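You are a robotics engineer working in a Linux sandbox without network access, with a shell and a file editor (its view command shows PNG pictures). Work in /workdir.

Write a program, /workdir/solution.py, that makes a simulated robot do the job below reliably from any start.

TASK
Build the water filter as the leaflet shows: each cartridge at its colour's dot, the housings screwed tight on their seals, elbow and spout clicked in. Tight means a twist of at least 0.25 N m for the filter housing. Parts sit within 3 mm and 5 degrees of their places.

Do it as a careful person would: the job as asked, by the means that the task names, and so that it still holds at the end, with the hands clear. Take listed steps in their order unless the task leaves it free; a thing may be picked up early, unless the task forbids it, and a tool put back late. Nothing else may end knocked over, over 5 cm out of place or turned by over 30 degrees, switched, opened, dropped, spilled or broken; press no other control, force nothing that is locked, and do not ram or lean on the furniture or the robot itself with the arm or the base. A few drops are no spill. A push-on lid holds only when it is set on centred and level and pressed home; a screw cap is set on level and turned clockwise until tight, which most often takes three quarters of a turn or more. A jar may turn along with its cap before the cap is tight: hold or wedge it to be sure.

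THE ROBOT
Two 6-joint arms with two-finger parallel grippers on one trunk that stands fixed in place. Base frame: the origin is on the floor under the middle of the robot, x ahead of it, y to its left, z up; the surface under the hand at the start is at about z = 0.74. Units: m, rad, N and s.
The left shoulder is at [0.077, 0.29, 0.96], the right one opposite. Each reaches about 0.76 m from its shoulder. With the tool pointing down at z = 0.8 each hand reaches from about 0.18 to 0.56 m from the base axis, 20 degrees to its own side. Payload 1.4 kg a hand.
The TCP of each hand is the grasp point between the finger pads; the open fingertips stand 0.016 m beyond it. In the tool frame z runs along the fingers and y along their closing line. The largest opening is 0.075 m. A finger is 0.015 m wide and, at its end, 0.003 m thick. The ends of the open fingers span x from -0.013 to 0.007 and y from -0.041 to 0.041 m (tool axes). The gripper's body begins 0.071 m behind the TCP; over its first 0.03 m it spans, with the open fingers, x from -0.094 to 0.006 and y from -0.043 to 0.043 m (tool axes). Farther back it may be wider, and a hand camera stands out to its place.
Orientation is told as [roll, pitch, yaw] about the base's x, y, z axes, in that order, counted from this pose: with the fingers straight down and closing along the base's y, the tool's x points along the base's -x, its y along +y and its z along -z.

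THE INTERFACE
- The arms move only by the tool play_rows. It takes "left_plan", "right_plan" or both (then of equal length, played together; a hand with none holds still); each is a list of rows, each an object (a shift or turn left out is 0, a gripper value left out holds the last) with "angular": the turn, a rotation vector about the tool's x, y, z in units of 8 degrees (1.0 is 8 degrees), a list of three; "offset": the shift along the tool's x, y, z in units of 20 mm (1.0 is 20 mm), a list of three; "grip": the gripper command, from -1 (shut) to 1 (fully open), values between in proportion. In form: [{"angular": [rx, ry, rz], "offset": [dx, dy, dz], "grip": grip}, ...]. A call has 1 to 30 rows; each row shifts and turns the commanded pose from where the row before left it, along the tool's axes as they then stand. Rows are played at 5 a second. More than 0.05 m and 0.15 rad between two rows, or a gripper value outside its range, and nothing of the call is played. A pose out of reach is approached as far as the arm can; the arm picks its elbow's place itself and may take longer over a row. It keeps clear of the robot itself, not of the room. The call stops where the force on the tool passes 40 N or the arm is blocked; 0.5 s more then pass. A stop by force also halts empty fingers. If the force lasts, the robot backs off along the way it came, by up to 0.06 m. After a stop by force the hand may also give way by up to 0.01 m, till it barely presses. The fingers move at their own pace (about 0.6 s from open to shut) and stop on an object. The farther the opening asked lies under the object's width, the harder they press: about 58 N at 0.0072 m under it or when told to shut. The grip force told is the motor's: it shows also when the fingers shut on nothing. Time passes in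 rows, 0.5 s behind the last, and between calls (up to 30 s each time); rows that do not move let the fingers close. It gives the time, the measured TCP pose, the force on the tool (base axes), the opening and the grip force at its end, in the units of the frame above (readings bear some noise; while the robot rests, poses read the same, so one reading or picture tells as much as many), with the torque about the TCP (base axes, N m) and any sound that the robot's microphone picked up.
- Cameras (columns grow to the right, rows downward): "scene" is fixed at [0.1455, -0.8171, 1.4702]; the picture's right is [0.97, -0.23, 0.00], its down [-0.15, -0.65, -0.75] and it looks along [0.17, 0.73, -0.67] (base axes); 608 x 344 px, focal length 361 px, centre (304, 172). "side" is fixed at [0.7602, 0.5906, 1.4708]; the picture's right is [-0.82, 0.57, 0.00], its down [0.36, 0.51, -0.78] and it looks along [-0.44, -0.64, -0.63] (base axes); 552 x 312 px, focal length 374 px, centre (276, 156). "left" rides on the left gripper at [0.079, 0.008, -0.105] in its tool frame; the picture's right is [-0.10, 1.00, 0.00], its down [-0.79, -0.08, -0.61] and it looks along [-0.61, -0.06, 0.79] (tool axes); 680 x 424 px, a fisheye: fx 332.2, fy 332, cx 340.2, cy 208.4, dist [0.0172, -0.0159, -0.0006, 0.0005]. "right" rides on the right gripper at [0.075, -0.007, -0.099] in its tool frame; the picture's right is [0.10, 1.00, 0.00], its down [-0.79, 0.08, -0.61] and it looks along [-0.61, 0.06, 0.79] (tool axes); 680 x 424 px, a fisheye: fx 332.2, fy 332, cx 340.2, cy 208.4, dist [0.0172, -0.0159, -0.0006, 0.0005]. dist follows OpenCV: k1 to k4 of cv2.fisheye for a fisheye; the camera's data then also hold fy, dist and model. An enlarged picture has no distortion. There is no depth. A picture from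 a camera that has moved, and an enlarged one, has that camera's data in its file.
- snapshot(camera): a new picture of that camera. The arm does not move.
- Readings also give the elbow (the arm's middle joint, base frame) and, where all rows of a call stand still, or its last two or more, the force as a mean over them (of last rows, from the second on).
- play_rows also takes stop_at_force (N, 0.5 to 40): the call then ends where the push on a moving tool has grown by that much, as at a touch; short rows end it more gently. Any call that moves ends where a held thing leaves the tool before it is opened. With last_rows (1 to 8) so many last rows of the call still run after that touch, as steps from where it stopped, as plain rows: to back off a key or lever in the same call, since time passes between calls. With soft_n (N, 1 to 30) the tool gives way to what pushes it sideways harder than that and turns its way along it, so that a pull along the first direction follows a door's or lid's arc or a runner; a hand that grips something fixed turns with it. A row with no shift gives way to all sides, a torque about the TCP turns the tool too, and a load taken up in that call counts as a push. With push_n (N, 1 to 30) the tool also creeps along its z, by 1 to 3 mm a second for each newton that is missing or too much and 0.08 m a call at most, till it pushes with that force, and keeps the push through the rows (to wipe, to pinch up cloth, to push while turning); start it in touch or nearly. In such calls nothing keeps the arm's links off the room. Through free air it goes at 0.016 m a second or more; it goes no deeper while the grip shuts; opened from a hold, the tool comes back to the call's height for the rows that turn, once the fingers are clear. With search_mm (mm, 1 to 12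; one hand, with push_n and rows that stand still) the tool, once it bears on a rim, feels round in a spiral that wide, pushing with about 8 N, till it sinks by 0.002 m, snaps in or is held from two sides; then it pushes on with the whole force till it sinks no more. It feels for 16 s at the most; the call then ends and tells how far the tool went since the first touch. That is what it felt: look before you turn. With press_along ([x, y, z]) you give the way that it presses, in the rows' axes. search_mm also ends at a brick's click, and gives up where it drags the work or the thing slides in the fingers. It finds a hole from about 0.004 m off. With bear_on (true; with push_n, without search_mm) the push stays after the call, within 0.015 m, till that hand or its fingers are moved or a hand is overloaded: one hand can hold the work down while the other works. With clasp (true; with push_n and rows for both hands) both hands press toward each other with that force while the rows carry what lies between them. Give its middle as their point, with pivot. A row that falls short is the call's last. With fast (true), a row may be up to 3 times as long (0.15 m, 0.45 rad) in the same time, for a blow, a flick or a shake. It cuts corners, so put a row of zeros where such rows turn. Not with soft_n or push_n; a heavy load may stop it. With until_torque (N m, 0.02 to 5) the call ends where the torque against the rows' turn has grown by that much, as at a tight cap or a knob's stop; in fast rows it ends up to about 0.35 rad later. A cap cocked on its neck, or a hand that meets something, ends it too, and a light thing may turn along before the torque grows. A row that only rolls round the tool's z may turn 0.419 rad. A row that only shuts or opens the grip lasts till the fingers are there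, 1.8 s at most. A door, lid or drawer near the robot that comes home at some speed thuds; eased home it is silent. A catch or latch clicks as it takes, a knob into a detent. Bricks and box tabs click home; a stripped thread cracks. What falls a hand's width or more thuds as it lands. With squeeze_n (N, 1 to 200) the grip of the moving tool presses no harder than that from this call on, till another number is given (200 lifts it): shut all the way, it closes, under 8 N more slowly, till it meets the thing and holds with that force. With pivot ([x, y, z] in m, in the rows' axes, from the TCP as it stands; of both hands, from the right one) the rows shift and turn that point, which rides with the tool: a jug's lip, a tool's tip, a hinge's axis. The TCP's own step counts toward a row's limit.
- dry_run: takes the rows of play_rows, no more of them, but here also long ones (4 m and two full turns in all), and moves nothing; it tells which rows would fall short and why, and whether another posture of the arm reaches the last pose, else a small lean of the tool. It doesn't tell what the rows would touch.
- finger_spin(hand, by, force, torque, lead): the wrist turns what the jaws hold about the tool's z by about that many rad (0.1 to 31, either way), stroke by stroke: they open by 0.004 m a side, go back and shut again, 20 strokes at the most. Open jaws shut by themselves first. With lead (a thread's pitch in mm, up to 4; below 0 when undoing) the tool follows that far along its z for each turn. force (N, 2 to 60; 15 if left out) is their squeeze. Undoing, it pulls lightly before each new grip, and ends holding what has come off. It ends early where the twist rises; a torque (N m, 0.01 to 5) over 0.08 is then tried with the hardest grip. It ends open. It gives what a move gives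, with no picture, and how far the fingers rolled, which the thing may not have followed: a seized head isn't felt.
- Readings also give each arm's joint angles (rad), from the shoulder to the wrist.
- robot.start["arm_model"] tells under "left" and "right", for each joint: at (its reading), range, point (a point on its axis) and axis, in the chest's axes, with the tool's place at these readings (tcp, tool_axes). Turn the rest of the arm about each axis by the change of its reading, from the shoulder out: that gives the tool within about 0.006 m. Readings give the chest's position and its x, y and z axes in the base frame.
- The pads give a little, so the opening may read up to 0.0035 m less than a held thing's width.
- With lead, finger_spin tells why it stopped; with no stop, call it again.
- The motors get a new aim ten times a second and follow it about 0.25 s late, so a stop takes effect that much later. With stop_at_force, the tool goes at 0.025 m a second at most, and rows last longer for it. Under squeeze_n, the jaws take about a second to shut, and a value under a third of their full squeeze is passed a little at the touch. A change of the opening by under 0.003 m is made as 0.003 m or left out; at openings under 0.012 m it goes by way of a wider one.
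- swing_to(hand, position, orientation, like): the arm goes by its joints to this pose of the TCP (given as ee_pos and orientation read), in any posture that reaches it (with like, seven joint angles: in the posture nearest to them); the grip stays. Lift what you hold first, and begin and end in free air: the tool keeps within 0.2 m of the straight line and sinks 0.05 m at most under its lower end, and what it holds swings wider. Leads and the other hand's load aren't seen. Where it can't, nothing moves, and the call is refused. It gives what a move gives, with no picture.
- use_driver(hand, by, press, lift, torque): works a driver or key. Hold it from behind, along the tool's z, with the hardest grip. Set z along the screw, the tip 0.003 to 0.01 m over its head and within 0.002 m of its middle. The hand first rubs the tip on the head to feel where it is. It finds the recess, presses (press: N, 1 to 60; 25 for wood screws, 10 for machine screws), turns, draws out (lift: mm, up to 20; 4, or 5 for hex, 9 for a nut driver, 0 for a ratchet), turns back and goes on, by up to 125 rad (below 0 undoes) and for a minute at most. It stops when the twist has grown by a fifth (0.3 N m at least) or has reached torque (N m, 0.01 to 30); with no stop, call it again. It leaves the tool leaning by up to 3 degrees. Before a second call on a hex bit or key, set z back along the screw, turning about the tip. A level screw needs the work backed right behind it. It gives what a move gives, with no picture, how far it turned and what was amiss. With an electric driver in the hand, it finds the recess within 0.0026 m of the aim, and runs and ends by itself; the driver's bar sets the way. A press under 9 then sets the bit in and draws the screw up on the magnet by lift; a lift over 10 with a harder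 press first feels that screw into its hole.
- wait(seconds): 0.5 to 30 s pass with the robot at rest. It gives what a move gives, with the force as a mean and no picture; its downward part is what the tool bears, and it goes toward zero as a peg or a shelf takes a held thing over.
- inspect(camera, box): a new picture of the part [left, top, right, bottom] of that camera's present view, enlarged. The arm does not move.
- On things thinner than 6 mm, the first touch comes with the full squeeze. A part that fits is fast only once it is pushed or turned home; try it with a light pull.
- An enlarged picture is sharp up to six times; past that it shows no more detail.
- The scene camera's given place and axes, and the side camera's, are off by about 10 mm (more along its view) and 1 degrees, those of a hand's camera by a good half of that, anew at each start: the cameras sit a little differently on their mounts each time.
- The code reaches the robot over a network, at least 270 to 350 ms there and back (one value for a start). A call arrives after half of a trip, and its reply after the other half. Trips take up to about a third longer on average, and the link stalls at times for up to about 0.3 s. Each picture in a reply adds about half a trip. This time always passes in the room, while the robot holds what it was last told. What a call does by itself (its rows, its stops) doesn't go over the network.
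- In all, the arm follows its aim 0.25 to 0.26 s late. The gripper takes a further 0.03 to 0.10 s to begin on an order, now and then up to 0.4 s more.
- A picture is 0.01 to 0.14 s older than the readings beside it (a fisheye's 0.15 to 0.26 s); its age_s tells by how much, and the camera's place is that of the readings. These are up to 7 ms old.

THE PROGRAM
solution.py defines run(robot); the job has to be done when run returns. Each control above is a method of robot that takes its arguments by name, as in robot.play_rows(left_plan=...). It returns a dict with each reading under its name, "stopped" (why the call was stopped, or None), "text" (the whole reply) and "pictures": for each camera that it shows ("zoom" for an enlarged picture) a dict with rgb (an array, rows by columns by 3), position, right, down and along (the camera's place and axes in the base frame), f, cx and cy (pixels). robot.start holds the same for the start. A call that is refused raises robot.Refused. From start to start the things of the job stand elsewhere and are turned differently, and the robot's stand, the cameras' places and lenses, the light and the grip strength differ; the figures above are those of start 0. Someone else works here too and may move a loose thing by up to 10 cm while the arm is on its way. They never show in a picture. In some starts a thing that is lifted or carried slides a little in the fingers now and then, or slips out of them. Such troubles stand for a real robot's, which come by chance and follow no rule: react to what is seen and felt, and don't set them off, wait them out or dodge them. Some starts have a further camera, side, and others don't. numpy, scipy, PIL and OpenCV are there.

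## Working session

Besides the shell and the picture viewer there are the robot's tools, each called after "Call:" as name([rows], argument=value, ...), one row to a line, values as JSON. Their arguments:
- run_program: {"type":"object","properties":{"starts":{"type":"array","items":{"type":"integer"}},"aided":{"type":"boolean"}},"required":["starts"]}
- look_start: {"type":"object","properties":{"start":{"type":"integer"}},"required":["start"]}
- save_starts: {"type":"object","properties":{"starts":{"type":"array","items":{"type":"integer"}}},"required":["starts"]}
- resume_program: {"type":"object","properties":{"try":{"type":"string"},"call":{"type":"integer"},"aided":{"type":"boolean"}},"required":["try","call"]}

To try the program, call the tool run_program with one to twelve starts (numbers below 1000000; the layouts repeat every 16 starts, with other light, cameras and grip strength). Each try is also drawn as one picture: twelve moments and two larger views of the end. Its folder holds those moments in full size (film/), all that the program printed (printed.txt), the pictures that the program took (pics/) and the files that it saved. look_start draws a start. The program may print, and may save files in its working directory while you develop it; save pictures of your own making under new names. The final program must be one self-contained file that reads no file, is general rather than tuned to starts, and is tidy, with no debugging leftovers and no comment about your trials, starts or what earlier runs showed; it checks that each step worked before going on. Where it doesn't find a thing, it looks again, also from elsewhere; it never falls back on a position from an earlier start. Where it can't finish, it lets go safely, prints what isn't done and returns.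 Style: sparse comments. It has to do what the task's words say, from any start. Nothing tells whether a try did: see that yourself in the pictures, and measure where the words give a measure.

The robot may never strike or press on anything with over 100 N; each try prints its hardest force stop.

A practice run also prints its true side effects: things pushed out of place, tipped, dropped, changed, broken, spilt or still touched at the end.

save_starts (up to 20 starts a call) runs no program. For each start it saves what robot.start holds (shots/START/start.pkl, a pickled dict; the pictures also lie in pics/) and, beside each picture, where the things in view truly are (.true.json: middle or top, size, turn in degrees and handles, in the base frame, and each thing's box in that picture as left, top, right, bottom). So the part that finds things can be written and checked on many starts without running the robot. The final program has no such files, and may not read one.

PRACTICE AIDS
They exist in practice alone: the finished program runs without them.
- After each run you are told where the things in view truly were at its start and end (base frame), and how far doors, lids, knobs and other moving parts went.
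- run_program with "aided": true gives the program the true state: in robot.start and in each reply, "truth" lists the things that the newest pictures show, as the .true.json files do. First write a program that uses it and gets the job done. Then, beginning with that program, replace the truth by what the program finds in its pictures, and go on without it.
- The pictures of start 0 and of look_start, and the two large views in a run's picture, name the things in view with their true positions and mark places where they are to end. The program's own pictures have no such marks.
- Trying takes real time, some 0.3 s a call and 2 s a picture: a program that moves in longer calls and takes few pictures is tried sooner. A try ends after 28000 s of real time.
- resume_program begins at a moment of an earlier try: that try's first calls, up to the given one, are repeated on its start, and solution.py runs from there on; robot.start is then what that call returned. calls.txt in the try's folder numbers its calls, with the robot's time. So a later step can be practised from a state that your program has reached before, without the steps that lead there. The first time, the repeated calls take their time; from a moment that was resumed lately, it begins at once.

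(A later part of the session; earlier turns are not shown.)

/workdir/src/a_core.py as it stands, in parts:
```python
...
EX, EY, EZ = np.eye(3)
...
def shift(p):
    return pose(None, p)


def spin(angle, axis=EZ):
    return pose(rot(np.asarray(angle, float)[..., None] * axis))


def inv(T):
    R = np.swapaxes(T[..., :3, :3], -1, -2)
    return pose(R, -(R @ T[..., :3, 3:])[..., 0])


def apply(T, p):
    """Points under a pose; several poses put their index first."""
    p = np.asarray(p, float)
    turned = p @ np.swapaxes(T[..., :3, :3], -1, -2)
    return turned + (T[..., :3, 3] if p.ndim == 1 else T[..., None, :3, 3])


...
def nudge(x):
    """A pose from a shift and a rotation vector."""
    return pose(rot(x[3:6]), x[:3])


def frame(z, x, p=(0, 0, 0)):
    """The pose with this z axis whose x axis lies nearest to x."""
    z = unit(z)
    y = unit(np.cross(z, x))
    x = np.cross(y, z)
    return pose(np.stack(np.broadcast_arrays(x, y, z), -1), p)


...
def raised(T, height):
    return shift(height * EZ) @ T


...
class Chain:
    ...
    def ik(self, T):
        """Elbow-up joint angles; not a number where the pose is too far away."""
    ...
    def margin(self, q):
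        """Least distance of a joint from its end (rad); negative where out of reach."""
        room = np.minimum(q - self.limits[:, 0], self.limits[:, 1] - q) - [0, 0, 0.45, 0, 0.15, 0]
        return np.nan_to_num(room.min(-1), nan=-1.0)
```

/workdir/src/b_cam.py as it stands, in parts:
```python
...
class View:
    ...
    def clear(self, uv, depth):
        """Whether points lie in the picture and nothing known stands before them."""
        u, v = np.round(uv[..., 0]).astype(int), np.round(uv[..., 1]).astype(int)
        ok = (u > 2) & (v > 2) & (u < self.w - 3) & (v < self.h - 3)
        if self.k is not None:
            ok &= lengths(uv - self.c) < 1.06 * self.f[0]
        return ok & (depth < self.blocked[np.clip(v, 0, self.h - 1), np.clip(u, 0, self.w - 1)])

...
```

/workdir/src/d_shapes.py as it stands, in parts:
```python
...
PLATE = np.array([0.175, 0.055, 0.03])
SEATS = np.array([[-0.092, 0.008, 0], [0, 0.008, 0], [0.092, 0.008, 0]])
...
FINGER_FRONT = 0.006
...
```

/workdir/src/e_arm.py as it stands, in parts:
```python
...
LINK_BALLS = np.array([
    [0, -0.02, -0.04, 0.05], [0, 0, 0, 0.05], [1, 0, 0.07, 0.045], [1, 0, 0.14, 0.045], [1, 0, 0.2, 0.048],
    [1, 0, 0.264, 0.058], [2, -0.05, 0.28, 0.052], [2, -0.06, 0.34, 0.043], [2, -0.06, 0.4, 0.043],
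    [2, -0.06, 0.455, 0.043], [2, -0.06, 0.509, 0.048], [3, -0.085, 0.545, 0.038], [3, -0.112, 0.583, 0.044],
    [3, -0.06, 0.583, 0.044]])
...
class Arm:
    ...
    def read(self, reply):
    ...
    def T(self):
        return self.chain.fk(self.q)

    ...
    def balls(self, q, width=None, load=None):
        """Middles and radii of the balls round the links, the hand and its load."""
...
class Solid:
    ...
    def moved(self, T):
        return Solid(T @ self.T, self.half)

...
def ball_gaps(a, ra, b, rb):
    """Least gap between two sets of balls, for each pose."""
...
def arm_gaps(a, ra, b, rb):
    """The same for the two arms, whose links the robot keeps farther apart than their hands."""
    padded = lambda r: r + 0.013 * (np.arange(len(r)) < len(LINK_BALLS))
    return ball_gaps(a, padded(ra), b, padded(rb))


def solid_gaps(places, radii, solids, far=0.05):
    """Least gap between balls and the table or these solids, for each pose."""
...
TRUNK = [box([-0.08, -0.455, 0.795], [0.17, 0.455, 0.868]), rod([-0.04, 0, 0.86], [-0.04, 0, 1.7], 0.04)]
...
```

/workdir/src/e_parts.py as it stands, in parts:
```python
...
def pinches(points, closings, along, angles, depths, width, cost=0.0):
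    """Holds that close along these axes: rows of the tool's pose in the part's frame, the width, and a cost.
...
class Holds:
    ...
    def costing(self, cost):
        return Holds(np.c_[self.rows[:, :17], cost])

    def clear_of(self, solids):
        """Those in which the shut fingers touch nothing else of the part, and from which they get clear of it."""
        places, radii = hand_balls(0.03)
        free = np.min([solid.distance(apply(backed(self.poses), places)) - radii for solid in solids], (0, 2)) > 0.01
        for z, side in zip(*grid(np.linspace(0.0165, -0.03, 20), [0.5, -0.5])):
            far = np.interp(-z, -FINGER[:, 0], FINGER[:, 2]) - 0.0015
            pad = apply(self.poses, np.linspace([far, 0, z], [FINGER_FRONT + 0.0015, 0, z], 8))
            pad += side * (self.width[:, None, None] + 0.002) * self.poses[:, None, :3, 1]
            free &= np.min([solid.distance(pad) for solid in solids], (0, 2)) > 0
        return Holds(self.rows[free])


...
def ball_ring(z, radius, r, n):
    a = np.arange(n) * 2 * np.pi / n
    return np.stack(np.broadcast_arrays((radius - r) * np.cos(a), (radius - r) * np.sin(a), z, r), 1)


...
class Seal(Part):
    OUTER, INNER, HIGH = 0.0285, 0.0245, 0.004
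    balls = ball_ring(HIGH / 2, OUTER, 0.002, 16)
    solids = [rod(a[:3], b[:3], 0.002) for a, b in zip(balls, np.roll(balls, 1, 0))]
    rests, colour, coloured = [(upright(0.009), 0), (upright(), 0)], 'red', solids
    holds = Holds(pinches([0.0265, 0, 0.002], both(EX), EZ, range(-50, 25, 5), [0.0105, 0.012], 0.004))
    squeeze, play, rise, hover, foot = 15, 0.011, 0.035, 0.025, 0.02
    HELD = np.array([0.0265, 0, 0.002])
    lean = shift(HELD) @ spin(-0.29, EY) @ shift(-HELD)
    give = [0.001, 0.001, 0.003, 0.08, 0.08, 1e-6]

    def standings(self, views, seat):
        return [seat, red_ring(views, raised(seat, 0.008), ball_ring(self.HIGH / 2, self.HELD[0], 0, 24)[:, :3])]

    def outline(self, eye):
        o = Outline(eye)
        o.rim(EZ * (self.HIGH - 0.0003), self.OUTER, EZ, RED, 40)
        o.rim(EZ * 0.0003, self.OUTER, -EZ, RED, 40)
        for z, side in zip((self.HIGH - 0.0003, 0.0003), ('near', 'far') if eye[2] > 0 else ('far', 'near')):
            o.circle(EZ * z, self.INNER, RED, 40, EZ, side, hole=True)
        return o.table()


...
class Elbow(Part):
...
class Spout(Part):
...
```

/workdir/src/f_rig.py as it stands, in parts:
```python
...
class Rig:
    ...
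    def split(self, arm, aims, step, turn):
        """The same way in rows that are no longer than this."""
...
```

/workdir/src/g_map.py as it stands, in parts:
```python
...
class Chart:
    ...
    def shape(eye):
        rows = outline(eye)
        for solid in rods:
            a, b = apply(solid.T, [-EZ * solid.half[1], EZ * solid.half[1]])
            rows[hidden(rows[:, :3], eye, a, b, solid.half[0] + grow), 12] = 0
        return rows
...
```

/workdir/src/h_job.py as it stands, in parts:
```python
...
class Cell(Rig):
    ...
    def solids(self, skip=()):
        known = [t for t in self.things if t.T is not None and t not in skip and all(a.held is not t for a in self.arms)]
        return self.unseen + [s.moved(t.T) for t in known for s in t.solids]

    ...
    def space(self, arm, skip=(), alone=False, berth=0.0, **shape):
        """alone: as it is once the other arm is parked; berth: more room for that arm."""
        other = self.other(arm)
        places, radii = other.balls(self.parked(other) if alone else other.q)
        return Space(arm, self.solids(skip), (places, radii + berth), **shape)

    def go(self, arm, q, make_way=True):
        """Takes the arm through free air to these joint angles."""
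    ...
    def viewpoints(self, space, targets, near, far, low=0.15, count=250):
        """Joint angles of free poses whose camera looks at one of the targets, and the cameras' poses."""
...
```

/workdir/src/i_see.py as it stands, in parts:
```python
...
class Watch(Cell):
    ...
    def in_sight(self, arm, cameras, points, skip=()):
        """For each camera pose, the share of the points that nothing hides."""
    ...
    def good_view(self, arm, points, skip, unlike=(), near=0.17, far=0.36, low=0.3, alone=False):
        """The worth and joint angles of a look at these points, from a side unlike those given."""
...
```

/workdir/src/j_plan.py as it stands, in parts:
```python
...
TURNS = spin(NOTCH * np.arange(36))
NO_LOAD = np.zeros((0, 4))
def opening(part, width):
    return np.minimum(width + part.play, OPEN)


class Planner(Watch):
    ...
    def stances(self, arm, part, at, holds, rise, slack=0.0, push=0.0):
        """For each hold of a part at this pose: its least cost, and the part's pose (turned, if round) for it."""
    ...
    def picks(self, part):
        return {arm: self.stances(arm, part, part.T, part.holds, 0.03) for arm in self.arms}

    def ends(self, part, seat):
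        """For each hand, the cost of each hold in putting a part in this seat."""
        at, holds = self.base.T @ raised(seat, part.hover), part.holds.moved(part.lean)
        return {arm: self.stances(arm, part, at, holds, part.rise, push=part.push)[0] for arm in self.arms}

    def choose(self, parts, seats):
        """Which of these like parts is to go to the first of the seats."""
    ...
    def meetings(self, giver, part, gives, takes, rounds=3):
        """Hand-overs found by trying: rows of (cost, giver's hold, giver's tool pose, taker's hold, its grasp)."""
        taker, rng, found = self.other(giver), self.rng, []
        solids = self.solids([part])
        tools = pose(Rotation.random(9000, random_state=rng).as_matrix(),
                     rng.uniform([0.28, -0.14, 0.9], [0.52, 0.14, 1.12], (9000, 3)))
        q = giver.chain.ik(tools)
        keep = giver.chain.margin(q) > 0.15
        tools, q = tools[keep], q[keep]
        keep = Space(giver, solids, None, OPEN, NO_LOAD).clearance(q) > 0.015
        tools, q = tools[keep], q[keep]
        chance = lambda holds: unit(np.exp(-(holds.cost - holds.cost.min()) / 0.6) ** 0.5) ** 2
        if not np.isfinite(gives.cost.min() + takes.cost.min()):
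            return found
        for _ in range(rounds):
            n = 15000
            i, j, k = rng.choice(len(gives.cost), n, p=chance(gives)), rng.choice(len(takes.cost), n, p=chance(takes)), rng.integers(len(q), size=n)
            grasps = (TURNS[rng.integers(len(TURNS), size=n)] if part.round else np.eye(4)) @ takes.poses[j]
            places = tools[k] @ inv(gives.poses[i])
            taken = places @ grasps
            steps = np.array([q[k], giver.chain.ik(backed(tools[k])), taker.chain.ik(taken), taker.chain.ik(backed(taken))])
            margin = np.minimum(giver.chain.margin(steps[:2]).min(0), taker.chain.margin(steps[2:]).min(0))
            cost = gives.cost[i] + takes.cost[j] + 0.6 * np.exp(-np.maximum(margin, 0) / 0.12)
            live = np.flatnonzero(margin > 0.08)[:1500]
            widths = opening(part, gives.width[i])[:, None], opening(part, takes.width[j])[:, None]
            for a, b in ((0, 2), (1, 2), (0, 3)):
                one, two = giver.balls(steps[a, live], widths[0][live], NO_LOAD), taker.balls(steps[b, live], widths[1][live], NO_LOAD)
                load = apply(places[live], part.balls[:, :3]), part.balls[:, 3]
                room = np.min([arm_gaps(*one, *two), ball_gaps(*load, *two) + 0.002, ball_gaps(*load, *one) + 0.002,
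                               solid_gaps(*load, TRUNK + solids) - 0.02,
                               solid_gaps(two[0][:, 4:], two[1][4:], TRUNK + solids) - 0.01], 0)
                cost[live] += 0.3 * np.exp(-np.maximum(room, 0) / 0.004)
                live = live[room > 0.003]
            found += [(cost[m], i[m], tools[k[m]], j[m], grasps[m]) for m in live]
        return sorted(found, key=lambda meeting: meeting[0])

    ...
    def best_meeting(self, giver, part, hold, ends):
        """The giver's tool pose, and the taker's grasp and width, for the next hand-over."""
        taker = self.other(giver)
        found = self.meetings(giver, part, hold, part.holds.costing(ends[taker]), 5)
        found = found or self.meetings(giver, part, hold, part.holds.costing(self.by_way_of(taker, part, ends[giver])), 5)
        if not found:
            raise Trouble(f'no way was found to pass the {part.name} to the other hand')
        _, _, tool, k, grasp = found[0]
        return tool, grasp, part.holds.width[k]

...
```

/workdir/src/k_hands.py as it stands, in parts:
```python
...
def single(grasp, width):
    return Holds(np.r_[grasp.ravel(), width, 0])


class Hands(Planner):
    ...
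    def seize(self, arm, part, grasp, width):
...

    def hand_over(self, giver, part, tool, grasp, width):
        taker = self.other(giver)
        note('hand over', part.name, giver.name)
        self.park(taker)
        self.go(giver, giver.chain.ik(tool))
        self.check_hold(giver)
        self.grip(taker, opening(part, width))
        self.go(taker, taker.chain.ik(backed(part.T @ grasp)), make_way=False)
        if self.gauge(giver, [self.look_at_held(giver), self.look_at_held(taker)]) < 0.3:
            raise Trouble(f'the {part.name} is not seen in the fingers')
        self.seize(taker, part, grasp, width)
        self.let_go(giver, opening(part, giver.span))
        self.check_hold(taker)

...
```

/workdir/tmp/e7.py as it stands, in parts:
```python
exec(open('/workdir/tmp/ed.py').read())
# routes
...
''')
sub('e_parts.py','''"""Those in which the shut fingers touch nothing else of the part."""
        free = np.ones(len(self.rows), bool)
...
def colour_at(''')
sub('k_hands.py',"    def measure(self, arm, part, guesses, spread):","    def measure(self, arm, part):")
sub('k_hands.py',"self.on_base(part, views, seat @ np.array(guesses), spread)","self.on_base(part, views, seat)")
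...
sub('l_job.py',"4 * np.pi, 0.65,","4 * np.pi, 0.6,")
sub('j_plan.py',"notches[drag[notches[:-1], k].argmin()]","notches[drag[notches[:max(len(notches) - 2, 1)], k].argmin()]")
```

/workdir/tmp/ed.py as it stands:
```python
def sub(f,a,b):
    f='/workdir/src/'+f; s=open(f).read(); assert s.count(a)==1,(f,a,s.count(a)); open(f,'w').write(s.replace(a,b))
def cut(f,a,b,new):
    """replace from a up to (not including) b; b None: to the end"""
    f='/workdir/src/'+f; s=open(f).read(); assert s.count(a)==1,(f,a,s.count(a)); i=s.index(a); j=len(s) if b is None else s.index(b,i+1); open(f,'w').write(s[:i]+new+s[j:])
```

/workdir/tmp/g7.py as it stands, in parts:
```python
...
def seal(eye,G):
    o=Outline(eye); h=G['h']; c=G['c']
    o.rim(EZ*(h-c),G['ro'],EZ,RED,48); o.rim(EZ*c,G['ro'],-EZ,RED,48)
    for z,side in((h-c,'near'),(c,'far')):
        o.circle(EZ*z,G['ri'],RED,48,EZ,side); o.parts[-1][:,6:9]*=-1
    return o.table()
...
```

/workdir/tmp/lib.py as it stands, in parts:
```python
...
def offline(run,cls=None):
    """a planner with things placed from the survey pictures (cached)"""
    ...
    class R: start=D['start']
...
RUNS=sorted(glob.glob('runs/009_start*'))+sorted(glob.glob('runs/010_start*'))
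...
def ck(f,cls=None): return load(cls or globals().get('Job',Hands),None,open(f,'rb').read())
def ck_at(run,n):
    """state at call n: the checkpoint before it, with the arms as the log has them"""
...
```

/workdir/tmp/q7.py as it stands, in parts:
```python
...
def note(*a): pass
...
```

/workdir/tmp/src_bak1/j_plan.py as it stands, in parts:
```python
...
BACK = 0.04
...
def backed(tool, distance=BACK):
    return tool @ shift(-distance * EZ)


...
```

```bash
cd /workdir && cat > tmp/hs.py <<'E'
import cv2,numpy as np,sys
H=int(sys.argv[1]); cols=int(sys.argv[2]); ims=[]
for f in sys.argv[3:]:
    im=cv2.imread(f if f.startswith('/') or f.startswith('tmp') else '/workdir/runs/'+f)
    if im.shape[0]==680 and im.shape[1]%680==0: ims+=np.hsplit(im,im.shape[1]//680)
    else: ims.append(im)
ims=[cv2.resize(i,(int(i.shape[1]*H/i.shape[0]),H),interpolation=cv2.INTER_AREA) for i in ims]
rows=[np.hstack(ims[i:i+cols]) for i in range(0,len(ims),cols)]; W=max(r.shape[1] for r in rows)
cv2.imwrite('/workdir/tmp/m.png',np.vstack([cv2.copyMakeBorder(r,0,0,0,W-r.shape[1],0) for r in rows]))
E
python tmp/hs.py 400 4 048_start49/f054_gauge.jpg 048_start49/f057_gauge.jpg 048_start49/f066_onbase.jpg 048_start48/f141_gauge.jpg 048_start48/f175_gauge.jpg 048_start48/f158_gauge.jpg; grep -E "\] base" runs/048_start49/note.txt | head -3 | cut -c1-170; sed -n '54,67p' runs/048_start49/calls.txt | tr '\n' ';'
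```

```text
[57] base 0.68 70 [ 0.0403 -0.1255  0.435  -0.0449 -0.0714  0.4565 -0.3103 -1.6948 -0.2788]
[66] base 0.68 109 [ 0.1967 -0.8876  0.8763 -0.354  -0.4618 -0.3312  1.4556 -4.1549 -0.5726]
54 164.3 s inspect;55 169.9 s play_rows;56 171.3 s play_rows;57 171.6 s inspect;58 173.1 s play_rows;59 174.8 s play_rows;60 176.4 s play_rows;61 178.1 s play_rows;62 179.9 s play_rows;63 181.3 s play_rows;64 182.5 s play_rows;65 184.4 s play_rows;66 184.8 s inspect;67 189.1 s wait;
```

View /workdir/tmp/m.png

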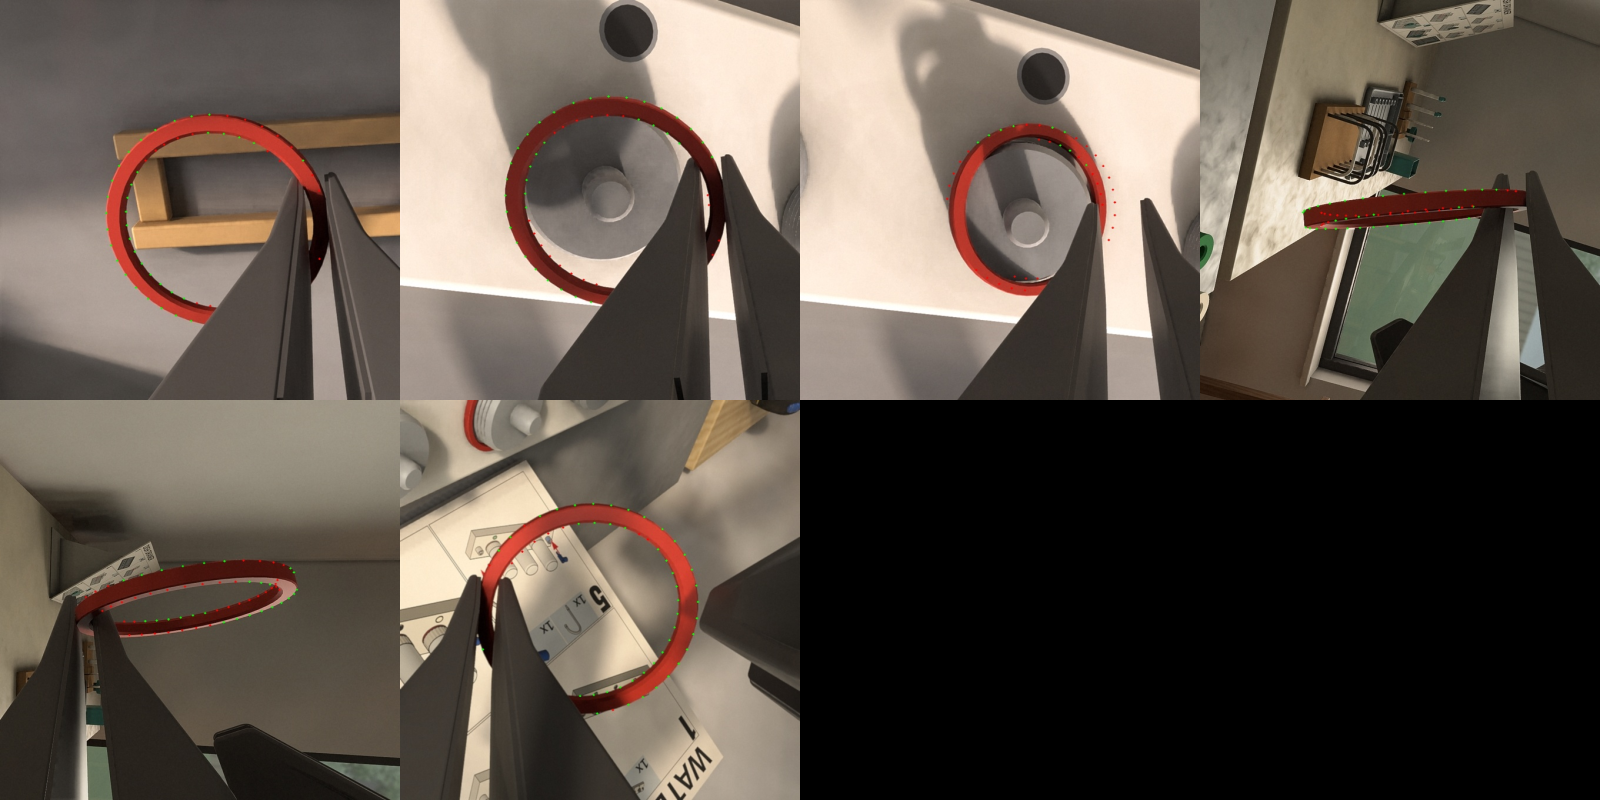

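```bash
cd /workdir && cat > tmp/t.py <<'E'
exec(open('/workdir/tmp/lib.py').read())
run='runs/048_start49'
for n in (57,66):
    c=ck_at(run,n); seal=c.seals[0]
    at=apply(c.base.T,SEATS[1]+EZ*.045)
    points=at+ball_ring(0,.02,0,6)[:,:3]
    print('left',c.left.T[:3,3],c.left.T[:3,2],'right',c.right.T[:3,3],c.right.q)
    sp=c.space(c.right,berth=.02)
    q,cams=c.viewpoints(sp,at,.17,.36,.3,200); print(len(q))
    q,cams=c.viewpoints(c.space(c.right),at,.17,.36,.3,200); print(len(q))
    if len(q):
        s=c.in_sight(c.right,cams,points,[seal]); print(np.sort(s)[::-1][:10])
    print(c.good_view(c.right,points,[seal],[(c.left.T@c.left.mount)[:3,3]-at]))
    print([ (t.name,t.T[:3,3].round(2)) for t in c.things if t.name in('leaflet',)], c.unseen)
E
python tmp/t.py
```

```text
left [0.4767 0.0021 0.818 ] [ 0.3851  0.1113 -0.9161] right [ 0.1783 -0.156   0.9788] [ 0.8363 -0.2159  1.9994  1.4107  1.7603  1.157 ]
0
0
(0.0, None)
[('leaflet', array([0.64, 0.02, 0.74]))] []
left [0.4752 0.0033 0.8304] [ 0.3655  0.0994 -0.9255] right [ 0.1781 -0.1563  0.979 ] [ 0.8362 -0.2174  1.9994  1.4119  1.761   1.1574]
0
1
[0.8333]
(0.0, None)
[('leaflet', array([0.64, 0.02, 0.74]))] []
```

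```bash
cd /workdir && cat > tmp/t.py <<'E'
exec(open('/workdir/tmp/lib.py').read())
run='runs/048_start49'
c=ck_at(run,57); seal=c.seals[0]
at=apply(c.base.T,SEATS[1]+EZ*.045); arm=c.right; rng=c.rng; n=6000; low,near,far=.3,.17,.36
up, azimuth = rng.uniform(low, 1, n), rng.uniform(-np.pi, np.pi, n)
back = np.stack([np.sqrt(1 - up ** 2) * np.cos(azimuth), np.sqrt(1 - up ** 2) * np.sin(azimuth), up], 1)
d=rng.uniform(near, far, (n, 1)); eye = at + back * d
cameras = frame(-back, rng.normal(size=(n, 3)), eye) @ spin(-0.22, EX)
q = arm.chain.ik(cameras @ inv(arm.mount))
keep = np.flatnonzero((arm.chain.margin(q) > 0.06) & (np.abs(q[:, 0]) < 1.4)); print(len(keep))
sp=c.space(arm); P,R=arm.balls(q[keep])
a=solid_gaps(P[:,4:],R[4:],sp.solids); b=arm_gaps(P,R,*sp.other); h=len(LINK_BALLS); s=ball_gaps(P[:,h:],R[h:],P[:,:9],R[:9])
print((a>.025).sum(),(b>.025).sum(),(b>.045).sum(),(s>.025).sum(), np.sort(np.minimum(a,b))[::-1][:20])
print(np.percentile(d[keep],[0,25,50,75,100]))
print(c.left.q, c.left.balls(c.left.q)[0][:14].round(2))
E
python tmp/t.py
```

```text
1076
844 17 4 1067 [0.0262 0.0246 0.0242 0.0236 0.0223 0.0198 0.0185 0.0182 0.018  0.018  0.0172 0.017  0.0167 0.0166 0.0165 0.016  0.0158 0.0152 0.0141 0.0125]
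[0.1702 0.2112 0.2551 0.3031 0.3599]
[ 0.811   0.9583  1.1992  0.7923  1.9295 -1.2792] [[ 0.06  0.3   0.92]
 [ 0.07  0.29  0.96]
 [ 0.11  0.24  1.  ]
 [ 0.15  0.2   1.04]
 [ 0.19  0.17  1.07]
 [ 0.22  0.13  1.11]
 [ 0.25  0.1   1.14]
 [ 0.29  0.06  1.12]
 [ 0.32  0.02  1.09]
 [ 0.36 -0.01  1.06]
 [ 0.39 -0.04  1.03]
 [ 0.41 -0.07  1.  ]
 [ 0.43 -0.09  0.96]
 [ 0.4  -0.05  0.95]]
```

View /workdir/runs/048_start49/film/05_164s.png

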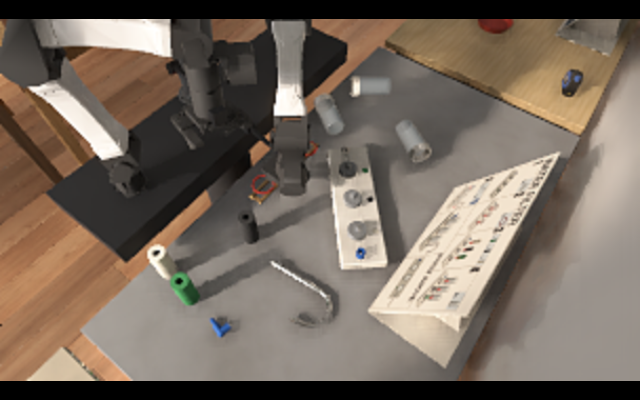

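```bash
cd /workdir && cat > tmp/st.py <<'E'
import re,glob,sys,numpy as np,collections
np.set_printoptions(precision=2,suppress=True,linewidth=200)
D=collections.defaultdict(list); S=collections.defaultdict(list)
num=lambda s:[float(x) for x in re.findall(r'-?\d+\.?\d*(?:e-?\d+)?',s)]
for f in sum([glob.glob(f'runs/{r}_start*/note.txt') for r in sys.argv[1:]],[]):
    state=None
    for l in open(f):
        w=l.split()
        if len(w)<2: continue
        if w[1]=='pick': state='pick'
        elif w[1]=='hand': state='ho0'
        elif w[1]=='seize' and state and state.startswith('ho'): state='taken'
        elif w[1]=='gauge' and w[2]!='first':
            name=[x for x in w[2:4] if x in('seal','cartridge','housing','elbow','spout')][0]
            head,rest=l.split(']',1)[1].split('[',1); sh,cnt=num(head)[-2:]; x=num(rest.split(']')[0])
            key=state or 'line'
            D[name,key].append(x); S[name,key].append((sh,cnt))
            state={'ho0':'ho1','ho1':'ho1'}.get(state)
for k in sorted(D):
    x=np.array(D[k]); s=np.array(S[k])
    print(k,len(x),'mean',x.mean(0),'sd',x.std(0),'share',np.percentile(s[:,0],[0,10,50]),'n',np.percentile(s[:,1],[0,10,50]))
E
python tmp/st.py 046 048
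```

```text
('cartridge', 'ho0') 2 mean [ 0.3  -0.08 -0.42 -1.16 -0.61  0.35] sd [0.32 0.11 0.47 0.03 1.02 0.6 ] share [0.67 0.67 0.69] n [52.  53.4 59. ]
('cartridge', 'ho1') 2 mean [-0.05 -0.05 -0.    1.73 -0.8   0.33] sd [0.06 0.07 0.09 1.79 0.48 0.31] share [0.71 0.72 0.76] n [ 96.   97.7 104.5]
('cartridge', 'line') 42 mean [-0.35 -0.   -0.36  0.62 -4.93 -0.59] sd [ 1.13  0.42  0.98  2.22 12.15  2.75] share [0.53 0.63 0.76] n [68.  70.1 77. ]
('cartridge', 'pick') 39 mean [-1.13  0.01 -1.67  0.45 -2.37 -1.18] sd [1.37 0.16 0.95 4.27 8.31 4.75] share [0.62 0.69 0.82] n [40. 41. 42.]
('cartridge', 'taken') 2 mean [ 1.51  0.18 -2.32 -1.94 -1.47  0.1 ] sd [ 0.75  0.07  2.2   0.33 14.61  4.49] share [0.78 0.8  0.86] n [38.  38.9 42.5]
('elbow', 'ho0') 18 mean [-0.02  0.02  0.06 -0.72 -2.52  0.22] sd [0.21 0.06 0.39 4.26 5.04 2.79] share [0.65 0.69 0.79] n [18.  44.4 48.5]
('elbow', 'ho1') 18 mean [-0.02 -0.04 -0.07 -1.09  7.32  0.34] sd [0.19 0.07 0.27 4.92 9.55 3.  ] share [0.7  0.71 0.79] n [64.  72.3 92.5]
('elbow', 'line') 12 mean [-0.72  0.12  1.23  3.65 10.05 -2.63] sd [ 2.28  0.31  4.59 12.   30.41 13.4 ] share [0.36 0.59 0.7 ] n [51.  68.3 82. ]
('elbow', 'pick') 14 mean [ 0.06 -0.06 -0.37 -3.47 -9.82 -0.52] sd [1.   0.28 0.94 8.97 7.03 5.57] share [0.8  0.84 0.89] n [45.  46.  48.5]
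('elbow', 'taken') 16 mean [ 1.06  0.03 -0.19  0.37 -4.93  4.11] sd [ 1.76  0.23  0.88 11.37 14.52  8.3 ] share [0.33 0.68 0.79] n [18.  28.  46.5]
('housing', 'ho0') 4 mean [ -0.89   0.18   1.68   0.56 -10.31  -1.16] sd [ 1.82  0.15  3.55  1.43 17.26  2.33] share [0.57 0.6  0.7 ] n [19.  20.5 44.5]
('housing', 'ho1') 4 mean [ 1.13  0.09 -2.28  0.42  2.49  1.29] sd [1.91 0.29 4.06 1.65 8.5  3.44] share [0.71 0.72 0.77] n [ 73.   79.9 110.5]
('housing', 'line') 91 mean [-0.09  0.   -0.13  0.09 -0.55 -0.6 ] sd [ 1.34  0.63  0.73  1.53 12.79  3.47] share [0.53 0.62 0.7 ] n [ 52. 167. 232.]
('housing', 'pick') 39 mean [-0.07  0.13 -2.02 -0.44 -0.1  -0.35] sd [0.89 0.13 1.07 2.14 8.29 6.75] share [0.57 0.62 0.76] n [19. 59. 81.]
('housing', 'taken') 4 mean [ 0.22  0.07 -1.56  1.49 -1.65 -1.66] sd [0.73 0.04 1.19 1.37 4.92 1.38] share [0.64 0.66 0.75] n [67.  72.4 97.5]
('seal', 'ho0') 3 mean [ 0.06 -0.12  0.08 -3.92  1.02 -0.82] sd [0.12 0.22 0.2  2.08 1.54 1.36] share [0.55 0.59 0.76] n [54.  54.2 55. ]
('seal', 'ho1') 3 mean [-0.21  0.03  0.25  1.41 13.26  1.03] sd [0.09 0.11 0.06 3.23 9.53 0.79] share [0.61 0.61 0.61] n [ 69.   79.4 121. ]
('seal', 'line') 52 mean [-0.5   0.17  0.32  1.37 11.14  0.14] sd [ 0.64  0.52  0.94  7.63 21.61  3.75] share [0.45 0.56 0.67] n [ 49.   79.1 113.5]
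('seal', 'pick') 48 mean [ -0.71  -0.03  -2.48  -1.27 -20.18  -0.98] sd [ 1.12  0.53  1.04 12.29 10.36  3.15] share [0.47 0.69 0.82] n [49. 51. 55.]
('seal', 'taken') 3 mean [  1.66  -0.29  -1.42  15.35 -37.67 -15.01] sd [ 1.5   0.27  0.42 17.82 21.84 11.86] share [0.41 0.44 0.58] n [55. 56. 60.]
('spout', 'ho0') 10 mean [ 0.3   0.02 -0.32 -5.68 -2.14 -2.44] sd [0.75 0.2  0.41 7.42 7.48 2.36] share [0.64 0.74 0.8 ] n [43.  54.7 76. ]
('spout', 'ho1') 10 mean [ 0.21  0.18 -0.   16.51 29.04 -3.32] sd [ 1.04  0.14  2.29  6.37 54.24  3.05] share [0.66 0.69 0.77] n [154.  157.6 175. ]
('spout', 'line') 15 mean [-0.24  0.18 -0.18  4.98 15.91 -3.25] sd [ 2.61  0.53  1.06  7.35 52.45  8.01] share [0.58 0.59 0.68] n [133.  142.4 175. ]
('spout', 'pick') 11 mean [  0.33   0.17   0.42   1.72 -42.51   2.04] sd [ 3.22  0.43  1.74  5.35 75.6   3.93] share [0.62 0.69 0.76] n [43. 67. 80.]
('spout', 'taken') 9 mean [-0.16  0.13 -0.26 -3.63 -1.37 -3.03] sd [0.48 0.13 0.54 6.84 9.56 8.16] share [0.69 0.69 0.79] n [54.  56.4 72. ]
```

```bash
cd /workdir && cat > tmp/e.py <<'E'
exec(open('/workdir/tmp/ed.py').read())
sub('e_parts.py','np.linspace(0.0165, -0.03, 20)','np.linspace(0.0165, -0.07, 30)')
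sub('e_parts.py','[FINGER_FRONT + 0.0015, 0, z], 8))','[FINGER_FRONT + 0.0015, 0, z], 12))')
cut('j_plan.py',"            widths = opening(part, gives.width[i])","                load = apply(places[live]",'''            shut = np.array([gives.width[i], takes.width[j]])[..., None]
            widths = shut, opening(part, shut)
            for a, b, giver_open, taker_open in ((0, 2, 0, 0), (0, 2, 0, 1), (0, 2, 1, 0), (1, 2, 1, 0), (0, 3, 0, 1), (0, 4, 0, 1)):
                one = giver.balls(steps[a, live], widths[giver_open][0, live], NO_LOAD)
                two = taker.balls(steps[b, live], widths[taker_open][1, live], NO_LOAD)
''')
sub('j_plan.py','''            steps = np.array([q[k], giver.chain.ik(backed(tools[k])), taker.chain.ik(taken), taker.chain.ik(backed(taken))])
''','''            steps = np.array([q[k], giver.chain.ik(backed(tools[k])), *(taker.chain.ik(backed(taken, d)) for d in (0, BACK, BACK / 3))])
''')
E
python tmp/e.py; sed -n '/def meetings/,/return sorted/p' src/j_plan.py | tail -16; cat > tmp/t.py <<'E'
exec(open('/workdir/tmp/lib.py').read())
print(len(Elbow.holds.cost),len(Spout.holds.cost))
run='runs/048_start48'
c=ck(run+'/ck0115.pkl'); seal=[s for s in c.seals if not s.done][0]
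print(c.base.T[:3,3])
for k in (0,2):
  seal.seat=shift(SEATS[k]+EZ*PLATE[2])
  e=c.ends(seal,seal.seat)
  for a in c.arms: print(k,a.name,e[a].reshape(2,-1,2).min(2).round(1))
for s in c.seals:
  if not s.done:
    p=c.picks(s)
    for a in c.arms: print('pick',a.name,p[a][0].reshape(2,-1,2).min(2).round(1))
E
python tmp/t.py
```

```text
            margin = np.minimum(giver.chain.margin(steps[:2]).min(0), taker.chain.margin(steps[2:]).min(0))
            cost = gives.cost[i] + takes.cost[j] + 0.6 * np.exp(-np.maximum(margin, 0) / 0.12)
            live = np.flatnonzero(margin > 0.08)[:1500]
            shut = np.array([gives.width[i], takes.width[j]])[..., None]
            widths = shut, opening(part, shut)
            for a, b, giver_open, taker_open in ((0, 2, 0, 0), (0, 2, 0, 1), (0, 2, 1, 0), (1, 2, 1, 0), (0, 3, 0, 1), (0, 4, 0, 1)):
                one = giver.balls(steps[a, live], widths[giver_open][0, live], NO_LOAD)
                two = taker.balls(steps[b, live], widths[taker_open][1, live], NO_LOAD)
                load = apply(places[live], part.balls[:, :3]), part.balls[:, 3]
                room = np.min([arm_gaps(*one, *two), ball_gaps(*load, *two) + 0.002, ball_gaps(*load, *one) + 0.002,
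                               solid_gaps(*load, TRUNK + solids) - 0.02,
                               solid_gaps(two[0][:, 4:], two[1][4:], TRUNK + solids) - 0.01], 0)
                cost[live] += 0.3 * np.exp(-np.maximum(room, 0) / 0.004)
                live = live[room > 0.003]
            found += [(cost[m], i[m], tools[k[m]], j[m], grasps[m]) for m in live]
        return sorted(found, key=lambda meeting: meeting[0])
2528 1518
[0.5534 0.0722 0.74  ]
0 left [[0.5 0.5 0.4 0.4 0.4 0.4 0.4 0.4 0.4 0.4 0.4 0.4 0.4 inf inf]
 [0.5 0.5 0.4 0.4 0.4 0.4 0.4 0.4 0.4 0.4 0.4 0.4 0.4 inf inf]]
0 right [[inf inf inf inf inf inf inf inf inf inf inf inf inf inf inf]
 [0.6 inf inf inf inf inf inf inf inf inf inf inf inf inf inf]]
2 left [[0.5 0.5 0.4 0.4 0.4 0.5 inf inf inf inf inf inf inf inf inf]
 [0.5 0.5 0.4 0.4 0.4 0.5 inf inf inf inf inf inf 0.8 inf inf]]
2 right [[0.5 0.5 0.4 0.4 0.4 0.4 0.4 inf inf inf 0.6 0.5 0.6 inf inf]
 [0.5 0.5 0.4 0.4 0.4 0.4 0.4 inf inf inf 0.6 0.5 0.6 inf inf]]
pick left [[inf inf inf inf inf inf inf inf inf inf inf inf inf 0.5 inf]
 [inf inf inf inf inf inf inf inf inf inf inf inf inf 0.5 inf]]
pick right [[inf inf inf inf inf inf inf inf inf inf inf inf inf 0.5 inf]
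 [inf inf inf inf inf inf inf inf inf inf inf inf inf 0.5 inf]]
pick left [[inf inf inf inf inf inf inf inf inf inf inf inf inf inf inf]
 [inf inf inf inf inf inf inf inf inf inf inf inf inf 0.5 inf]]
pick right [[inf inf inf inf inf inf inf inf inf inf inf inf inf inf inf]
 [inf inf inf inf inf inf inf inf inf inf inf inf inf 0.5 inf]]
```

```bash
cd /workdir && cat tmp/t3.py; cat tmp/q6.py
```

```text
exec(open('tmp/lib.py').read())
def why(c,arm,q=None):
    q=arm.q if q is None else q
    pl,r=arm.balls(q); o=c.other(arm); out=dict(margin=arm.chain.margin(q), other=arm_gaps(pl,r,*o.balls(o.q)), self=ball_gaps(pl[14:],r[14:],pl[:9],r[:9]),trunk=solid_gaps(pl[4:],r[4:],TRUNK))
    for t in c.things:
        if t.T is not None and arm.held is not t:
            g=solid_gaps(pl[4:],r[4:],[s.moved(t.T) for s in t.solids])
            if g<.02: out[t.name]=g
    print(arm.name,q,{k:round(float(v),4) for k,v in out.items()})
if __name__=='__main__':
  for f in ('runs/046_start32/ck0151.pkl',sorted(glob.glob('runs/046_start32/ck*'))[-1]):
    c=ck(f); print(f)
    for a in c.arms: why(c,a); print(a.chain.limits.T) if a is c.left and '151' in f else 0
exec(open('/workdir/tmp/lib.py').read())
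N=[]
def note(*a): N.append(a)
for r in RUNS:
    c=offline(r,Job); B=c.base.T; line=r[-2:]
    N.clear(); c.choose(c.seals,shift(SEATS[[1,0,2]]+EZ*.03)); line+=' '+str(N[0][1]).replace(' ','')
    for k in range(3):
        c.seals[k].T=B@shift(SEATS[k]+EZ*.03); c.cartridges[k].T=B@shift(SEATS[k]+EZ*BOSS_TOP); c.housings[k].T=B@shift(SEATS[k]+EZ*.034)
    for p in (c.elbow,c.spout):
        try: c.best_pick(p,c.ends(p,p.seat)); line+=' ok'
        except Trouble as e: line+=' NO'
        p.T=B@p.seat; a,g,w=c.best_push(p); line+=' %.0f'%a.strength(a.chain.ik(p.T@g),p.T[:3,3])
    print(line,flush=True)
```

```bash
cd /workdir && cat > tmp/t.py <<'E'
exec(open('/workdir/tmp/lib.py').read())
run='runs/048_start48'
c=ck(run+'/ck0115.pkl'); seal=[s for s in c.seals if not s.done][0]
def table(arm,at,grasps,rise,width):
    for name,g in grasps:
        tools=(at@TURNS)@g
        steps=[tools, backed(tools), raised(tools, rise)]
        q=np.array([arm.chain.ik(T) for T in steps]); m=arm.chain.margin(q).min(0)
        ok=m>0.03
        if not ok.any(): print(name,'unreach'); continue
        q=q[:,ok]; P,R=arm.balls(q.reshape(-1,6),width,NO_LOAD); f=lambda x:x.reshape(3,-1).min(0)
        tr=f(solid_gaps(P[:,4:],R[4:],TRUNK)); th=f(solid_gaps(P[:,4:],R[4:],c.solids([seal]))); own=f(solid_gaps(P[:,4:],R[4:],[s.moved(at) for s in seal.solids])); se=f(ball_gaps(P[:,14:],R[14:],P[:,:9],R[:9]))
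        k=np.argmax(np.min([tr,th,own,se],0)+np.minimum(m[ok]-.09,0)*.05); print(name,'margin',m[ok][k].round(2),'trunk/table, things, own, self',np.round([tr[k]*1e3,th[k]*1e3,own[k]*1e3,se[k]*1e3],1))
G=[(a,pinches([0.0265, 0, 0.002], EX, EZ, [a], [0.012], 0.004)[0,:16].reshape(4,4)) for a in (-20,0,5,10,15,20,25)]
for arm in c.arms:
    print('pick',arm.name,seal.T[:3,3]); table(arm,seal.T,G,.03,.015)
print('end'); table(c.left,c.base.T@shift(SEATS[0]+EZ*(.03+seal.hover)),[(a,seal.lean@g) for a,g in G],seal.rise,.015)
E
python tmp/t.py
```

```text
pick left [ 0.22   -0.0552  0.749 ]
-20 margin 0.71 trunk/table, things, own, self [  5.4  -3.3   3.5 134.5]
0 margin 0.64 trunk/table, things, own, self [ -0.6  -2.    3.3 116.9]
5 margin 0.51 trunk/table, things, own, self [  0.1  -2.2   2.6 111.3]
10 margin 0.62 trunk/table, things, own, self [ -2.1   3.1   1.7 117. ]
15 margin 0.54 trunk/table, things, own, self [  3.3   2.7   0.8 112.6]
20 margin 0.46 trunk/table, things, own, self [  6.2   1.6  -0.  102.8]
25 margin 0.5 trunk/table, things, own, self [  6.1   0.4  -0.5 101.8]
pick right [ 0.22   -0.0552  0.749 ]
-20 margin 0.12 trunk/table, things, own, self [-22.5  -3.    3.3  85.1]
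0 margin 0.19 trunk/table, things, own, self [ -0.7  -2.    3.3 131.5]
5 margin 0.24 trunk/table, things, own, self [  6.8  -2.2   2.8 133. ]
10 margin 0.65 trunk/table, things, own, self [ -2.   -1.1   1.7 120.4]
15 margin 0.63 trunk/table, things, own, self [  3.3   2.7   0.8 119.1]
20 margin 0.55 trunk/table, things, own, self [  6.2   1.6  -0.  110. ]
25 margin 0.39 trunk/table, things, own, self [ 6.1  0.4 -0.5 92.1]
end
-20 margin 0.13 trunk/table, things, own, self [49.1  3.1  3.3 96.5]
0 margin 0.53 trunk/table, things, own, self [ 50.    4.6   3.  118.9]
5 margin 0.51 trunk/table, things, own, self [ 50.    4.4   2.  117.9]
10 margin 0.47 trunk/table, things, own, self [ 50.    4.2   1.1 116.2]
15 margin 0.31 trunk/table, things, own, self [ 50.    4.1   0.4 126.4]
20 margin 0.52 trunk/table, things, own, self [ 49.9   3.9  -0.7 120.2]
25 margin 0.55 trunk/table, things, own, self [ 49.8   3.8  -2.2 118.6]
```

```bash
cd /workdir && cat > tmp/t.py <<'E'
exec(open('/workdir/tmp/lib.py').read())
run='runs/048_start48'
c=ck(run+'/ck0115.pkl'); seal=[s for s in c.seals if not s.done][0]; seal.seat=shift(SEATS[0]+EZ*.03)
ends=c.ends(seal,seal.seat); at=c.base.T@raised(seal.seat,seal.hover)
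g=seal.holds.poses[27]@nudge(np.array([.0008,.0007,.0024,0,.014,0]))
t=time.time(); found=c.meetings(c.right,seal,single(g,.004),seal.holds.costing(ends[c.left]),5); print(len(found),time.time()-t)
for cost,i,tool,j,grasp in found[:6]:
    gg=grasp@inv(nudge(np.array([.0018,-.0003,-.0012,.017,-.018,-.013])))
    print(round(cost,2),j, [c.stances(c.left,seal,at,single(x,.004).moved(seal.lean),seal.rise,slack=.003)[0] for x in (grasp,gg,seal.holds.poses[j])])
E
python tmp/t.py
```

```text
0 1.2327253818511963
```

```bash
cd /workdir && cat > tmp/e.py <<'E'
exec(open('/workdir/tmp/ed.py').read())
cut('j_plan.py',"                room = np.min([arm_gaps(*one, *two), ball_gaps","                cost[live] += 0.3",'''                opened = [ball_gaps(*load, *hand) + 0.002 for hand in [one] * giver_open + [two] * taker_open]
                room = np.min([arm_gaps(*one, *two), solid_gaps(*load, TRUNK + solids) - 0.02,
                               solid_gaps(two[0][:, 4:], two[1][4:], TRUNK + solids) - 0.01, *opened], 0)
''')
sub('j_plan.py','cost[live] += 0.3 * np.exp','cost[live] += 0.2 * np.exp')
E
python tmp/e.py; python tmp/t.py
```

```text
6 1.0316956043243408
0.86 0 [array([inf]), array([inf]), array([0.1617])]
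0.92 0 [array([inf]), array([inf]), array([0.1617])]
0.93 0 [array([inf]), array([inf]), array([0.1617])]
0.99 1 [array([inf]), array([inf]), array([0.127])]
1.17 1 [array([inf]), array([inf]), array([0.127])]
1.18 1 [array([inf]), array([inf]), array([0.127])]
```

```bash
cd /workdir && cat > tmp/e.py <<'E'
exec(open('/workdir/tmp/ed.py').read())
sub('j_plan.py',"""            grasps = (TURNS[rng.integers(len(TURNS), size=n)] if part.round else np.eye(4)) @ takes.poses[j]
""","""            turns = TURNS[rng.integers(len(TURNS), size=n) * part.round]
""")
sub('j_plan.py',"taken = places @ grasps","taken = places @ turns @ takes.poses[j]")
sub('j_plan.py',"j[m], grasps[m]) for m in live]","j[m], turns[m]) for m in live]")
sub('j_plan.py',"taker's hold, its grasp).","taker's hold, its turn).")
sub('j_plan.py',"""        _, _, tool, k, grasp = found[0]
        return tool, grasp, part.holds.width[k]""","""        _, _, tool, k, turn = found[0]
        return tool, turn, part.holds.poses[k], part.holds.width[k]""")
sub('j_plan.py',"The giver's tool pose, and the taker's grasp and width, for the next hand-over.","For the next hand-over: the giver's tool pose, and the taker's turn round the part, grasp and width.")
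sub('k_hands.py',"def hand_over(self, giver, part, tool, grasp, width):","def hand_over(self, giver, part, tool, turn, grasp, width):")
sub('k_hands.py',"self.go(taker, taker.chain.ik(backed(part.T @ grasp)), make_way=False)","self.go(taker, taker.chain.ik(backed(part.T @ turn @ grasp)), make_way=False)")
sub('k_hands.py',"""        self.seize(taker, part, grasp, width)
""","""        self.seize(taker, part, turn @ grasp, width)
        taker.grasp = inv(turn) @ taker.grasp
""")
sub('e_parts.py',"range(-50, 25, 5), [0.0105, 0.012], 0.004))","range(-50, 30, 5), [0.0105, 0.012], 0.004))")
sub('e_parts.py',"= 15, 0.011, 0.035","= 15, 0.008, 0.035")
E
python tmp/e.py; time python tmp/q6.py
```

```text
16 [[99.0,6.0,6.0],[99.0,6.0,6.0],[99.0,6.0,6.0]] ok 22 ok 15
17 [[3.5,3.5,3.5],[99.0,6.0,6.0],[3.5,3.5,3.5]] ok 17 ok 29
18 [[3.5,3.5,3.5],[3.5,3.5,3.5],[3.5,3.5,3.5]] ok 24 ok 21
19 [[1.1,1.1,1.1],[99.0,6.0,6.0],[1.0,1.0,1.0]] ok 31 ok 16
20 [[0.8,0.8,0.8],[0.8,0.8,0.8],[0.8,0.8,0.8]] ok 27 ok 14
21 [[3.4,3.4,0.8],[3.4,3.4,0.8],[3.4,3.4,0.8]] ok 16 ok 15
22 [[0.8,0.8,0.8],[0.8,0.8,0.8],[0.8,0.8,0.8]] ok 26 ok 15
23 [[0.8,0.8,0.8],[0.8,0.8,0.8],[0.8,0.8,0.8]] ok 28 ok 38
24 [[0.8,0.8,0.8],[0.8,0.8,1.0],[0.8,0.8,0.8]] ok 24 ok 15
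25 [[1.0,0.9,1.0],[1.0,0.9,1.0],[1.0,1.0,1.0]] ok 31 ok 31
26 [[0.8,0.8,0.8],[0.8,0.8,0.8],[0.8,0.8,0.8]] ok 17 ok 15
27 [[0.8,0.8,0.8],[0.8,0.9,0.8],[1.0,1.1,1.0]] ok 18 ok 18
28 [[0.8,0.8,0.8],[0.8,0.8,0.8],[0.8,0.8,0.8]] ok 15 ok 20
29 [[0.8,0.8,0.8],[0.8,0.8,0.8],[0.8,0.8,0.8]] ok 24 ok 18
30 [[99.0,6.0,6.0],[99.0,6.0,6.0],[99.0,6.0,6.0]] ok 25 ok 27
31 [[1.0,1.0,3.5],[3.5,3.5,3.5],[0.8,0.8,3.5]] ok 26 ok 40
real	1m50.219s
user	1m48.701s
sys	0m0.281s
```

```bash
cd /workdir && cat > tmp/q8.py <<'E'
exec(open('/workdir/tmp/lib.py').read())
N=[]
def note(*a): N.append(a)
Seal.play=float(sys.argv[1])
for r in RUNS:
    if int(r[-2:]) not in (16,17,18,19,21,30,31): continue
    c=offline(r,Job); B=c.base.T; line=r[-2:]
    N.clear(); c.choose(c.seals,shift(SEATS[[1,0,2]]+EZ*.03)); line+=' '+str(N[0][1]).replace(' ','')
    print(line,flush=True)
E
python tmp/q8.py 0.013 > tmp/o1 & python tmp/q8.py 0.015 > tmp/o2; wait; cat tmp/o1 tmp/o2
```

```text
16 [[1.1,1.1,1.1],[1.0,1.0,1.0],[1.0,1.0,1.0]]
17 [[1.0,1.0,1.0],[1.0,1.0,1.0],[1.0,1.0,1.0]]
18 [[0.8,0.8,0.8],[0.8,0.8,0.8],[1.0,1.1,1.0]]
19 [[1.0,1.0,1.0],[1.0,1.0,1.0],[0.8,0.8,0.8]]
21 [[0.9,3.4,0.8],[1.0,1.3,0.8],[0.9,1.5,0.8]]
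30 [[1.0,1.0,1.0],[1.0,1.0,1.0],[1.0,1.0,1.0]]
31 [[0.8,0.8,0.8],[0.8,0.8,0.8],[0.8,0.8,0.8]]
16 [[1.1,1.1,1.1],[1.0,1.0,1.1],[1.0,1.0,1.0]]
17 [[1.0,1.0,1.0],[1.0,1.0,1.0],[1.0,1.0,1.0]]
18 [[0.8,0.8,0.8],[0.8,0.8,0.8],[1.0,1.1,1.0]]
19 [[1.0,1.0,1.0],[1.0,1.0,1.0],[0.8,0.8,0.8]]
21 [[0.9,3.4,0.8],[1.0,1.3,0.8],[0.9,1.5,0.8]]
30 [[1.0,1.0,1.0],[1.0,1.0,1.0],[1.0,1.0,1.0]]
31 [[0.8,0.8,0.8],[0.8,0.8,0.8],[0.8,0.8,0.8]]
```

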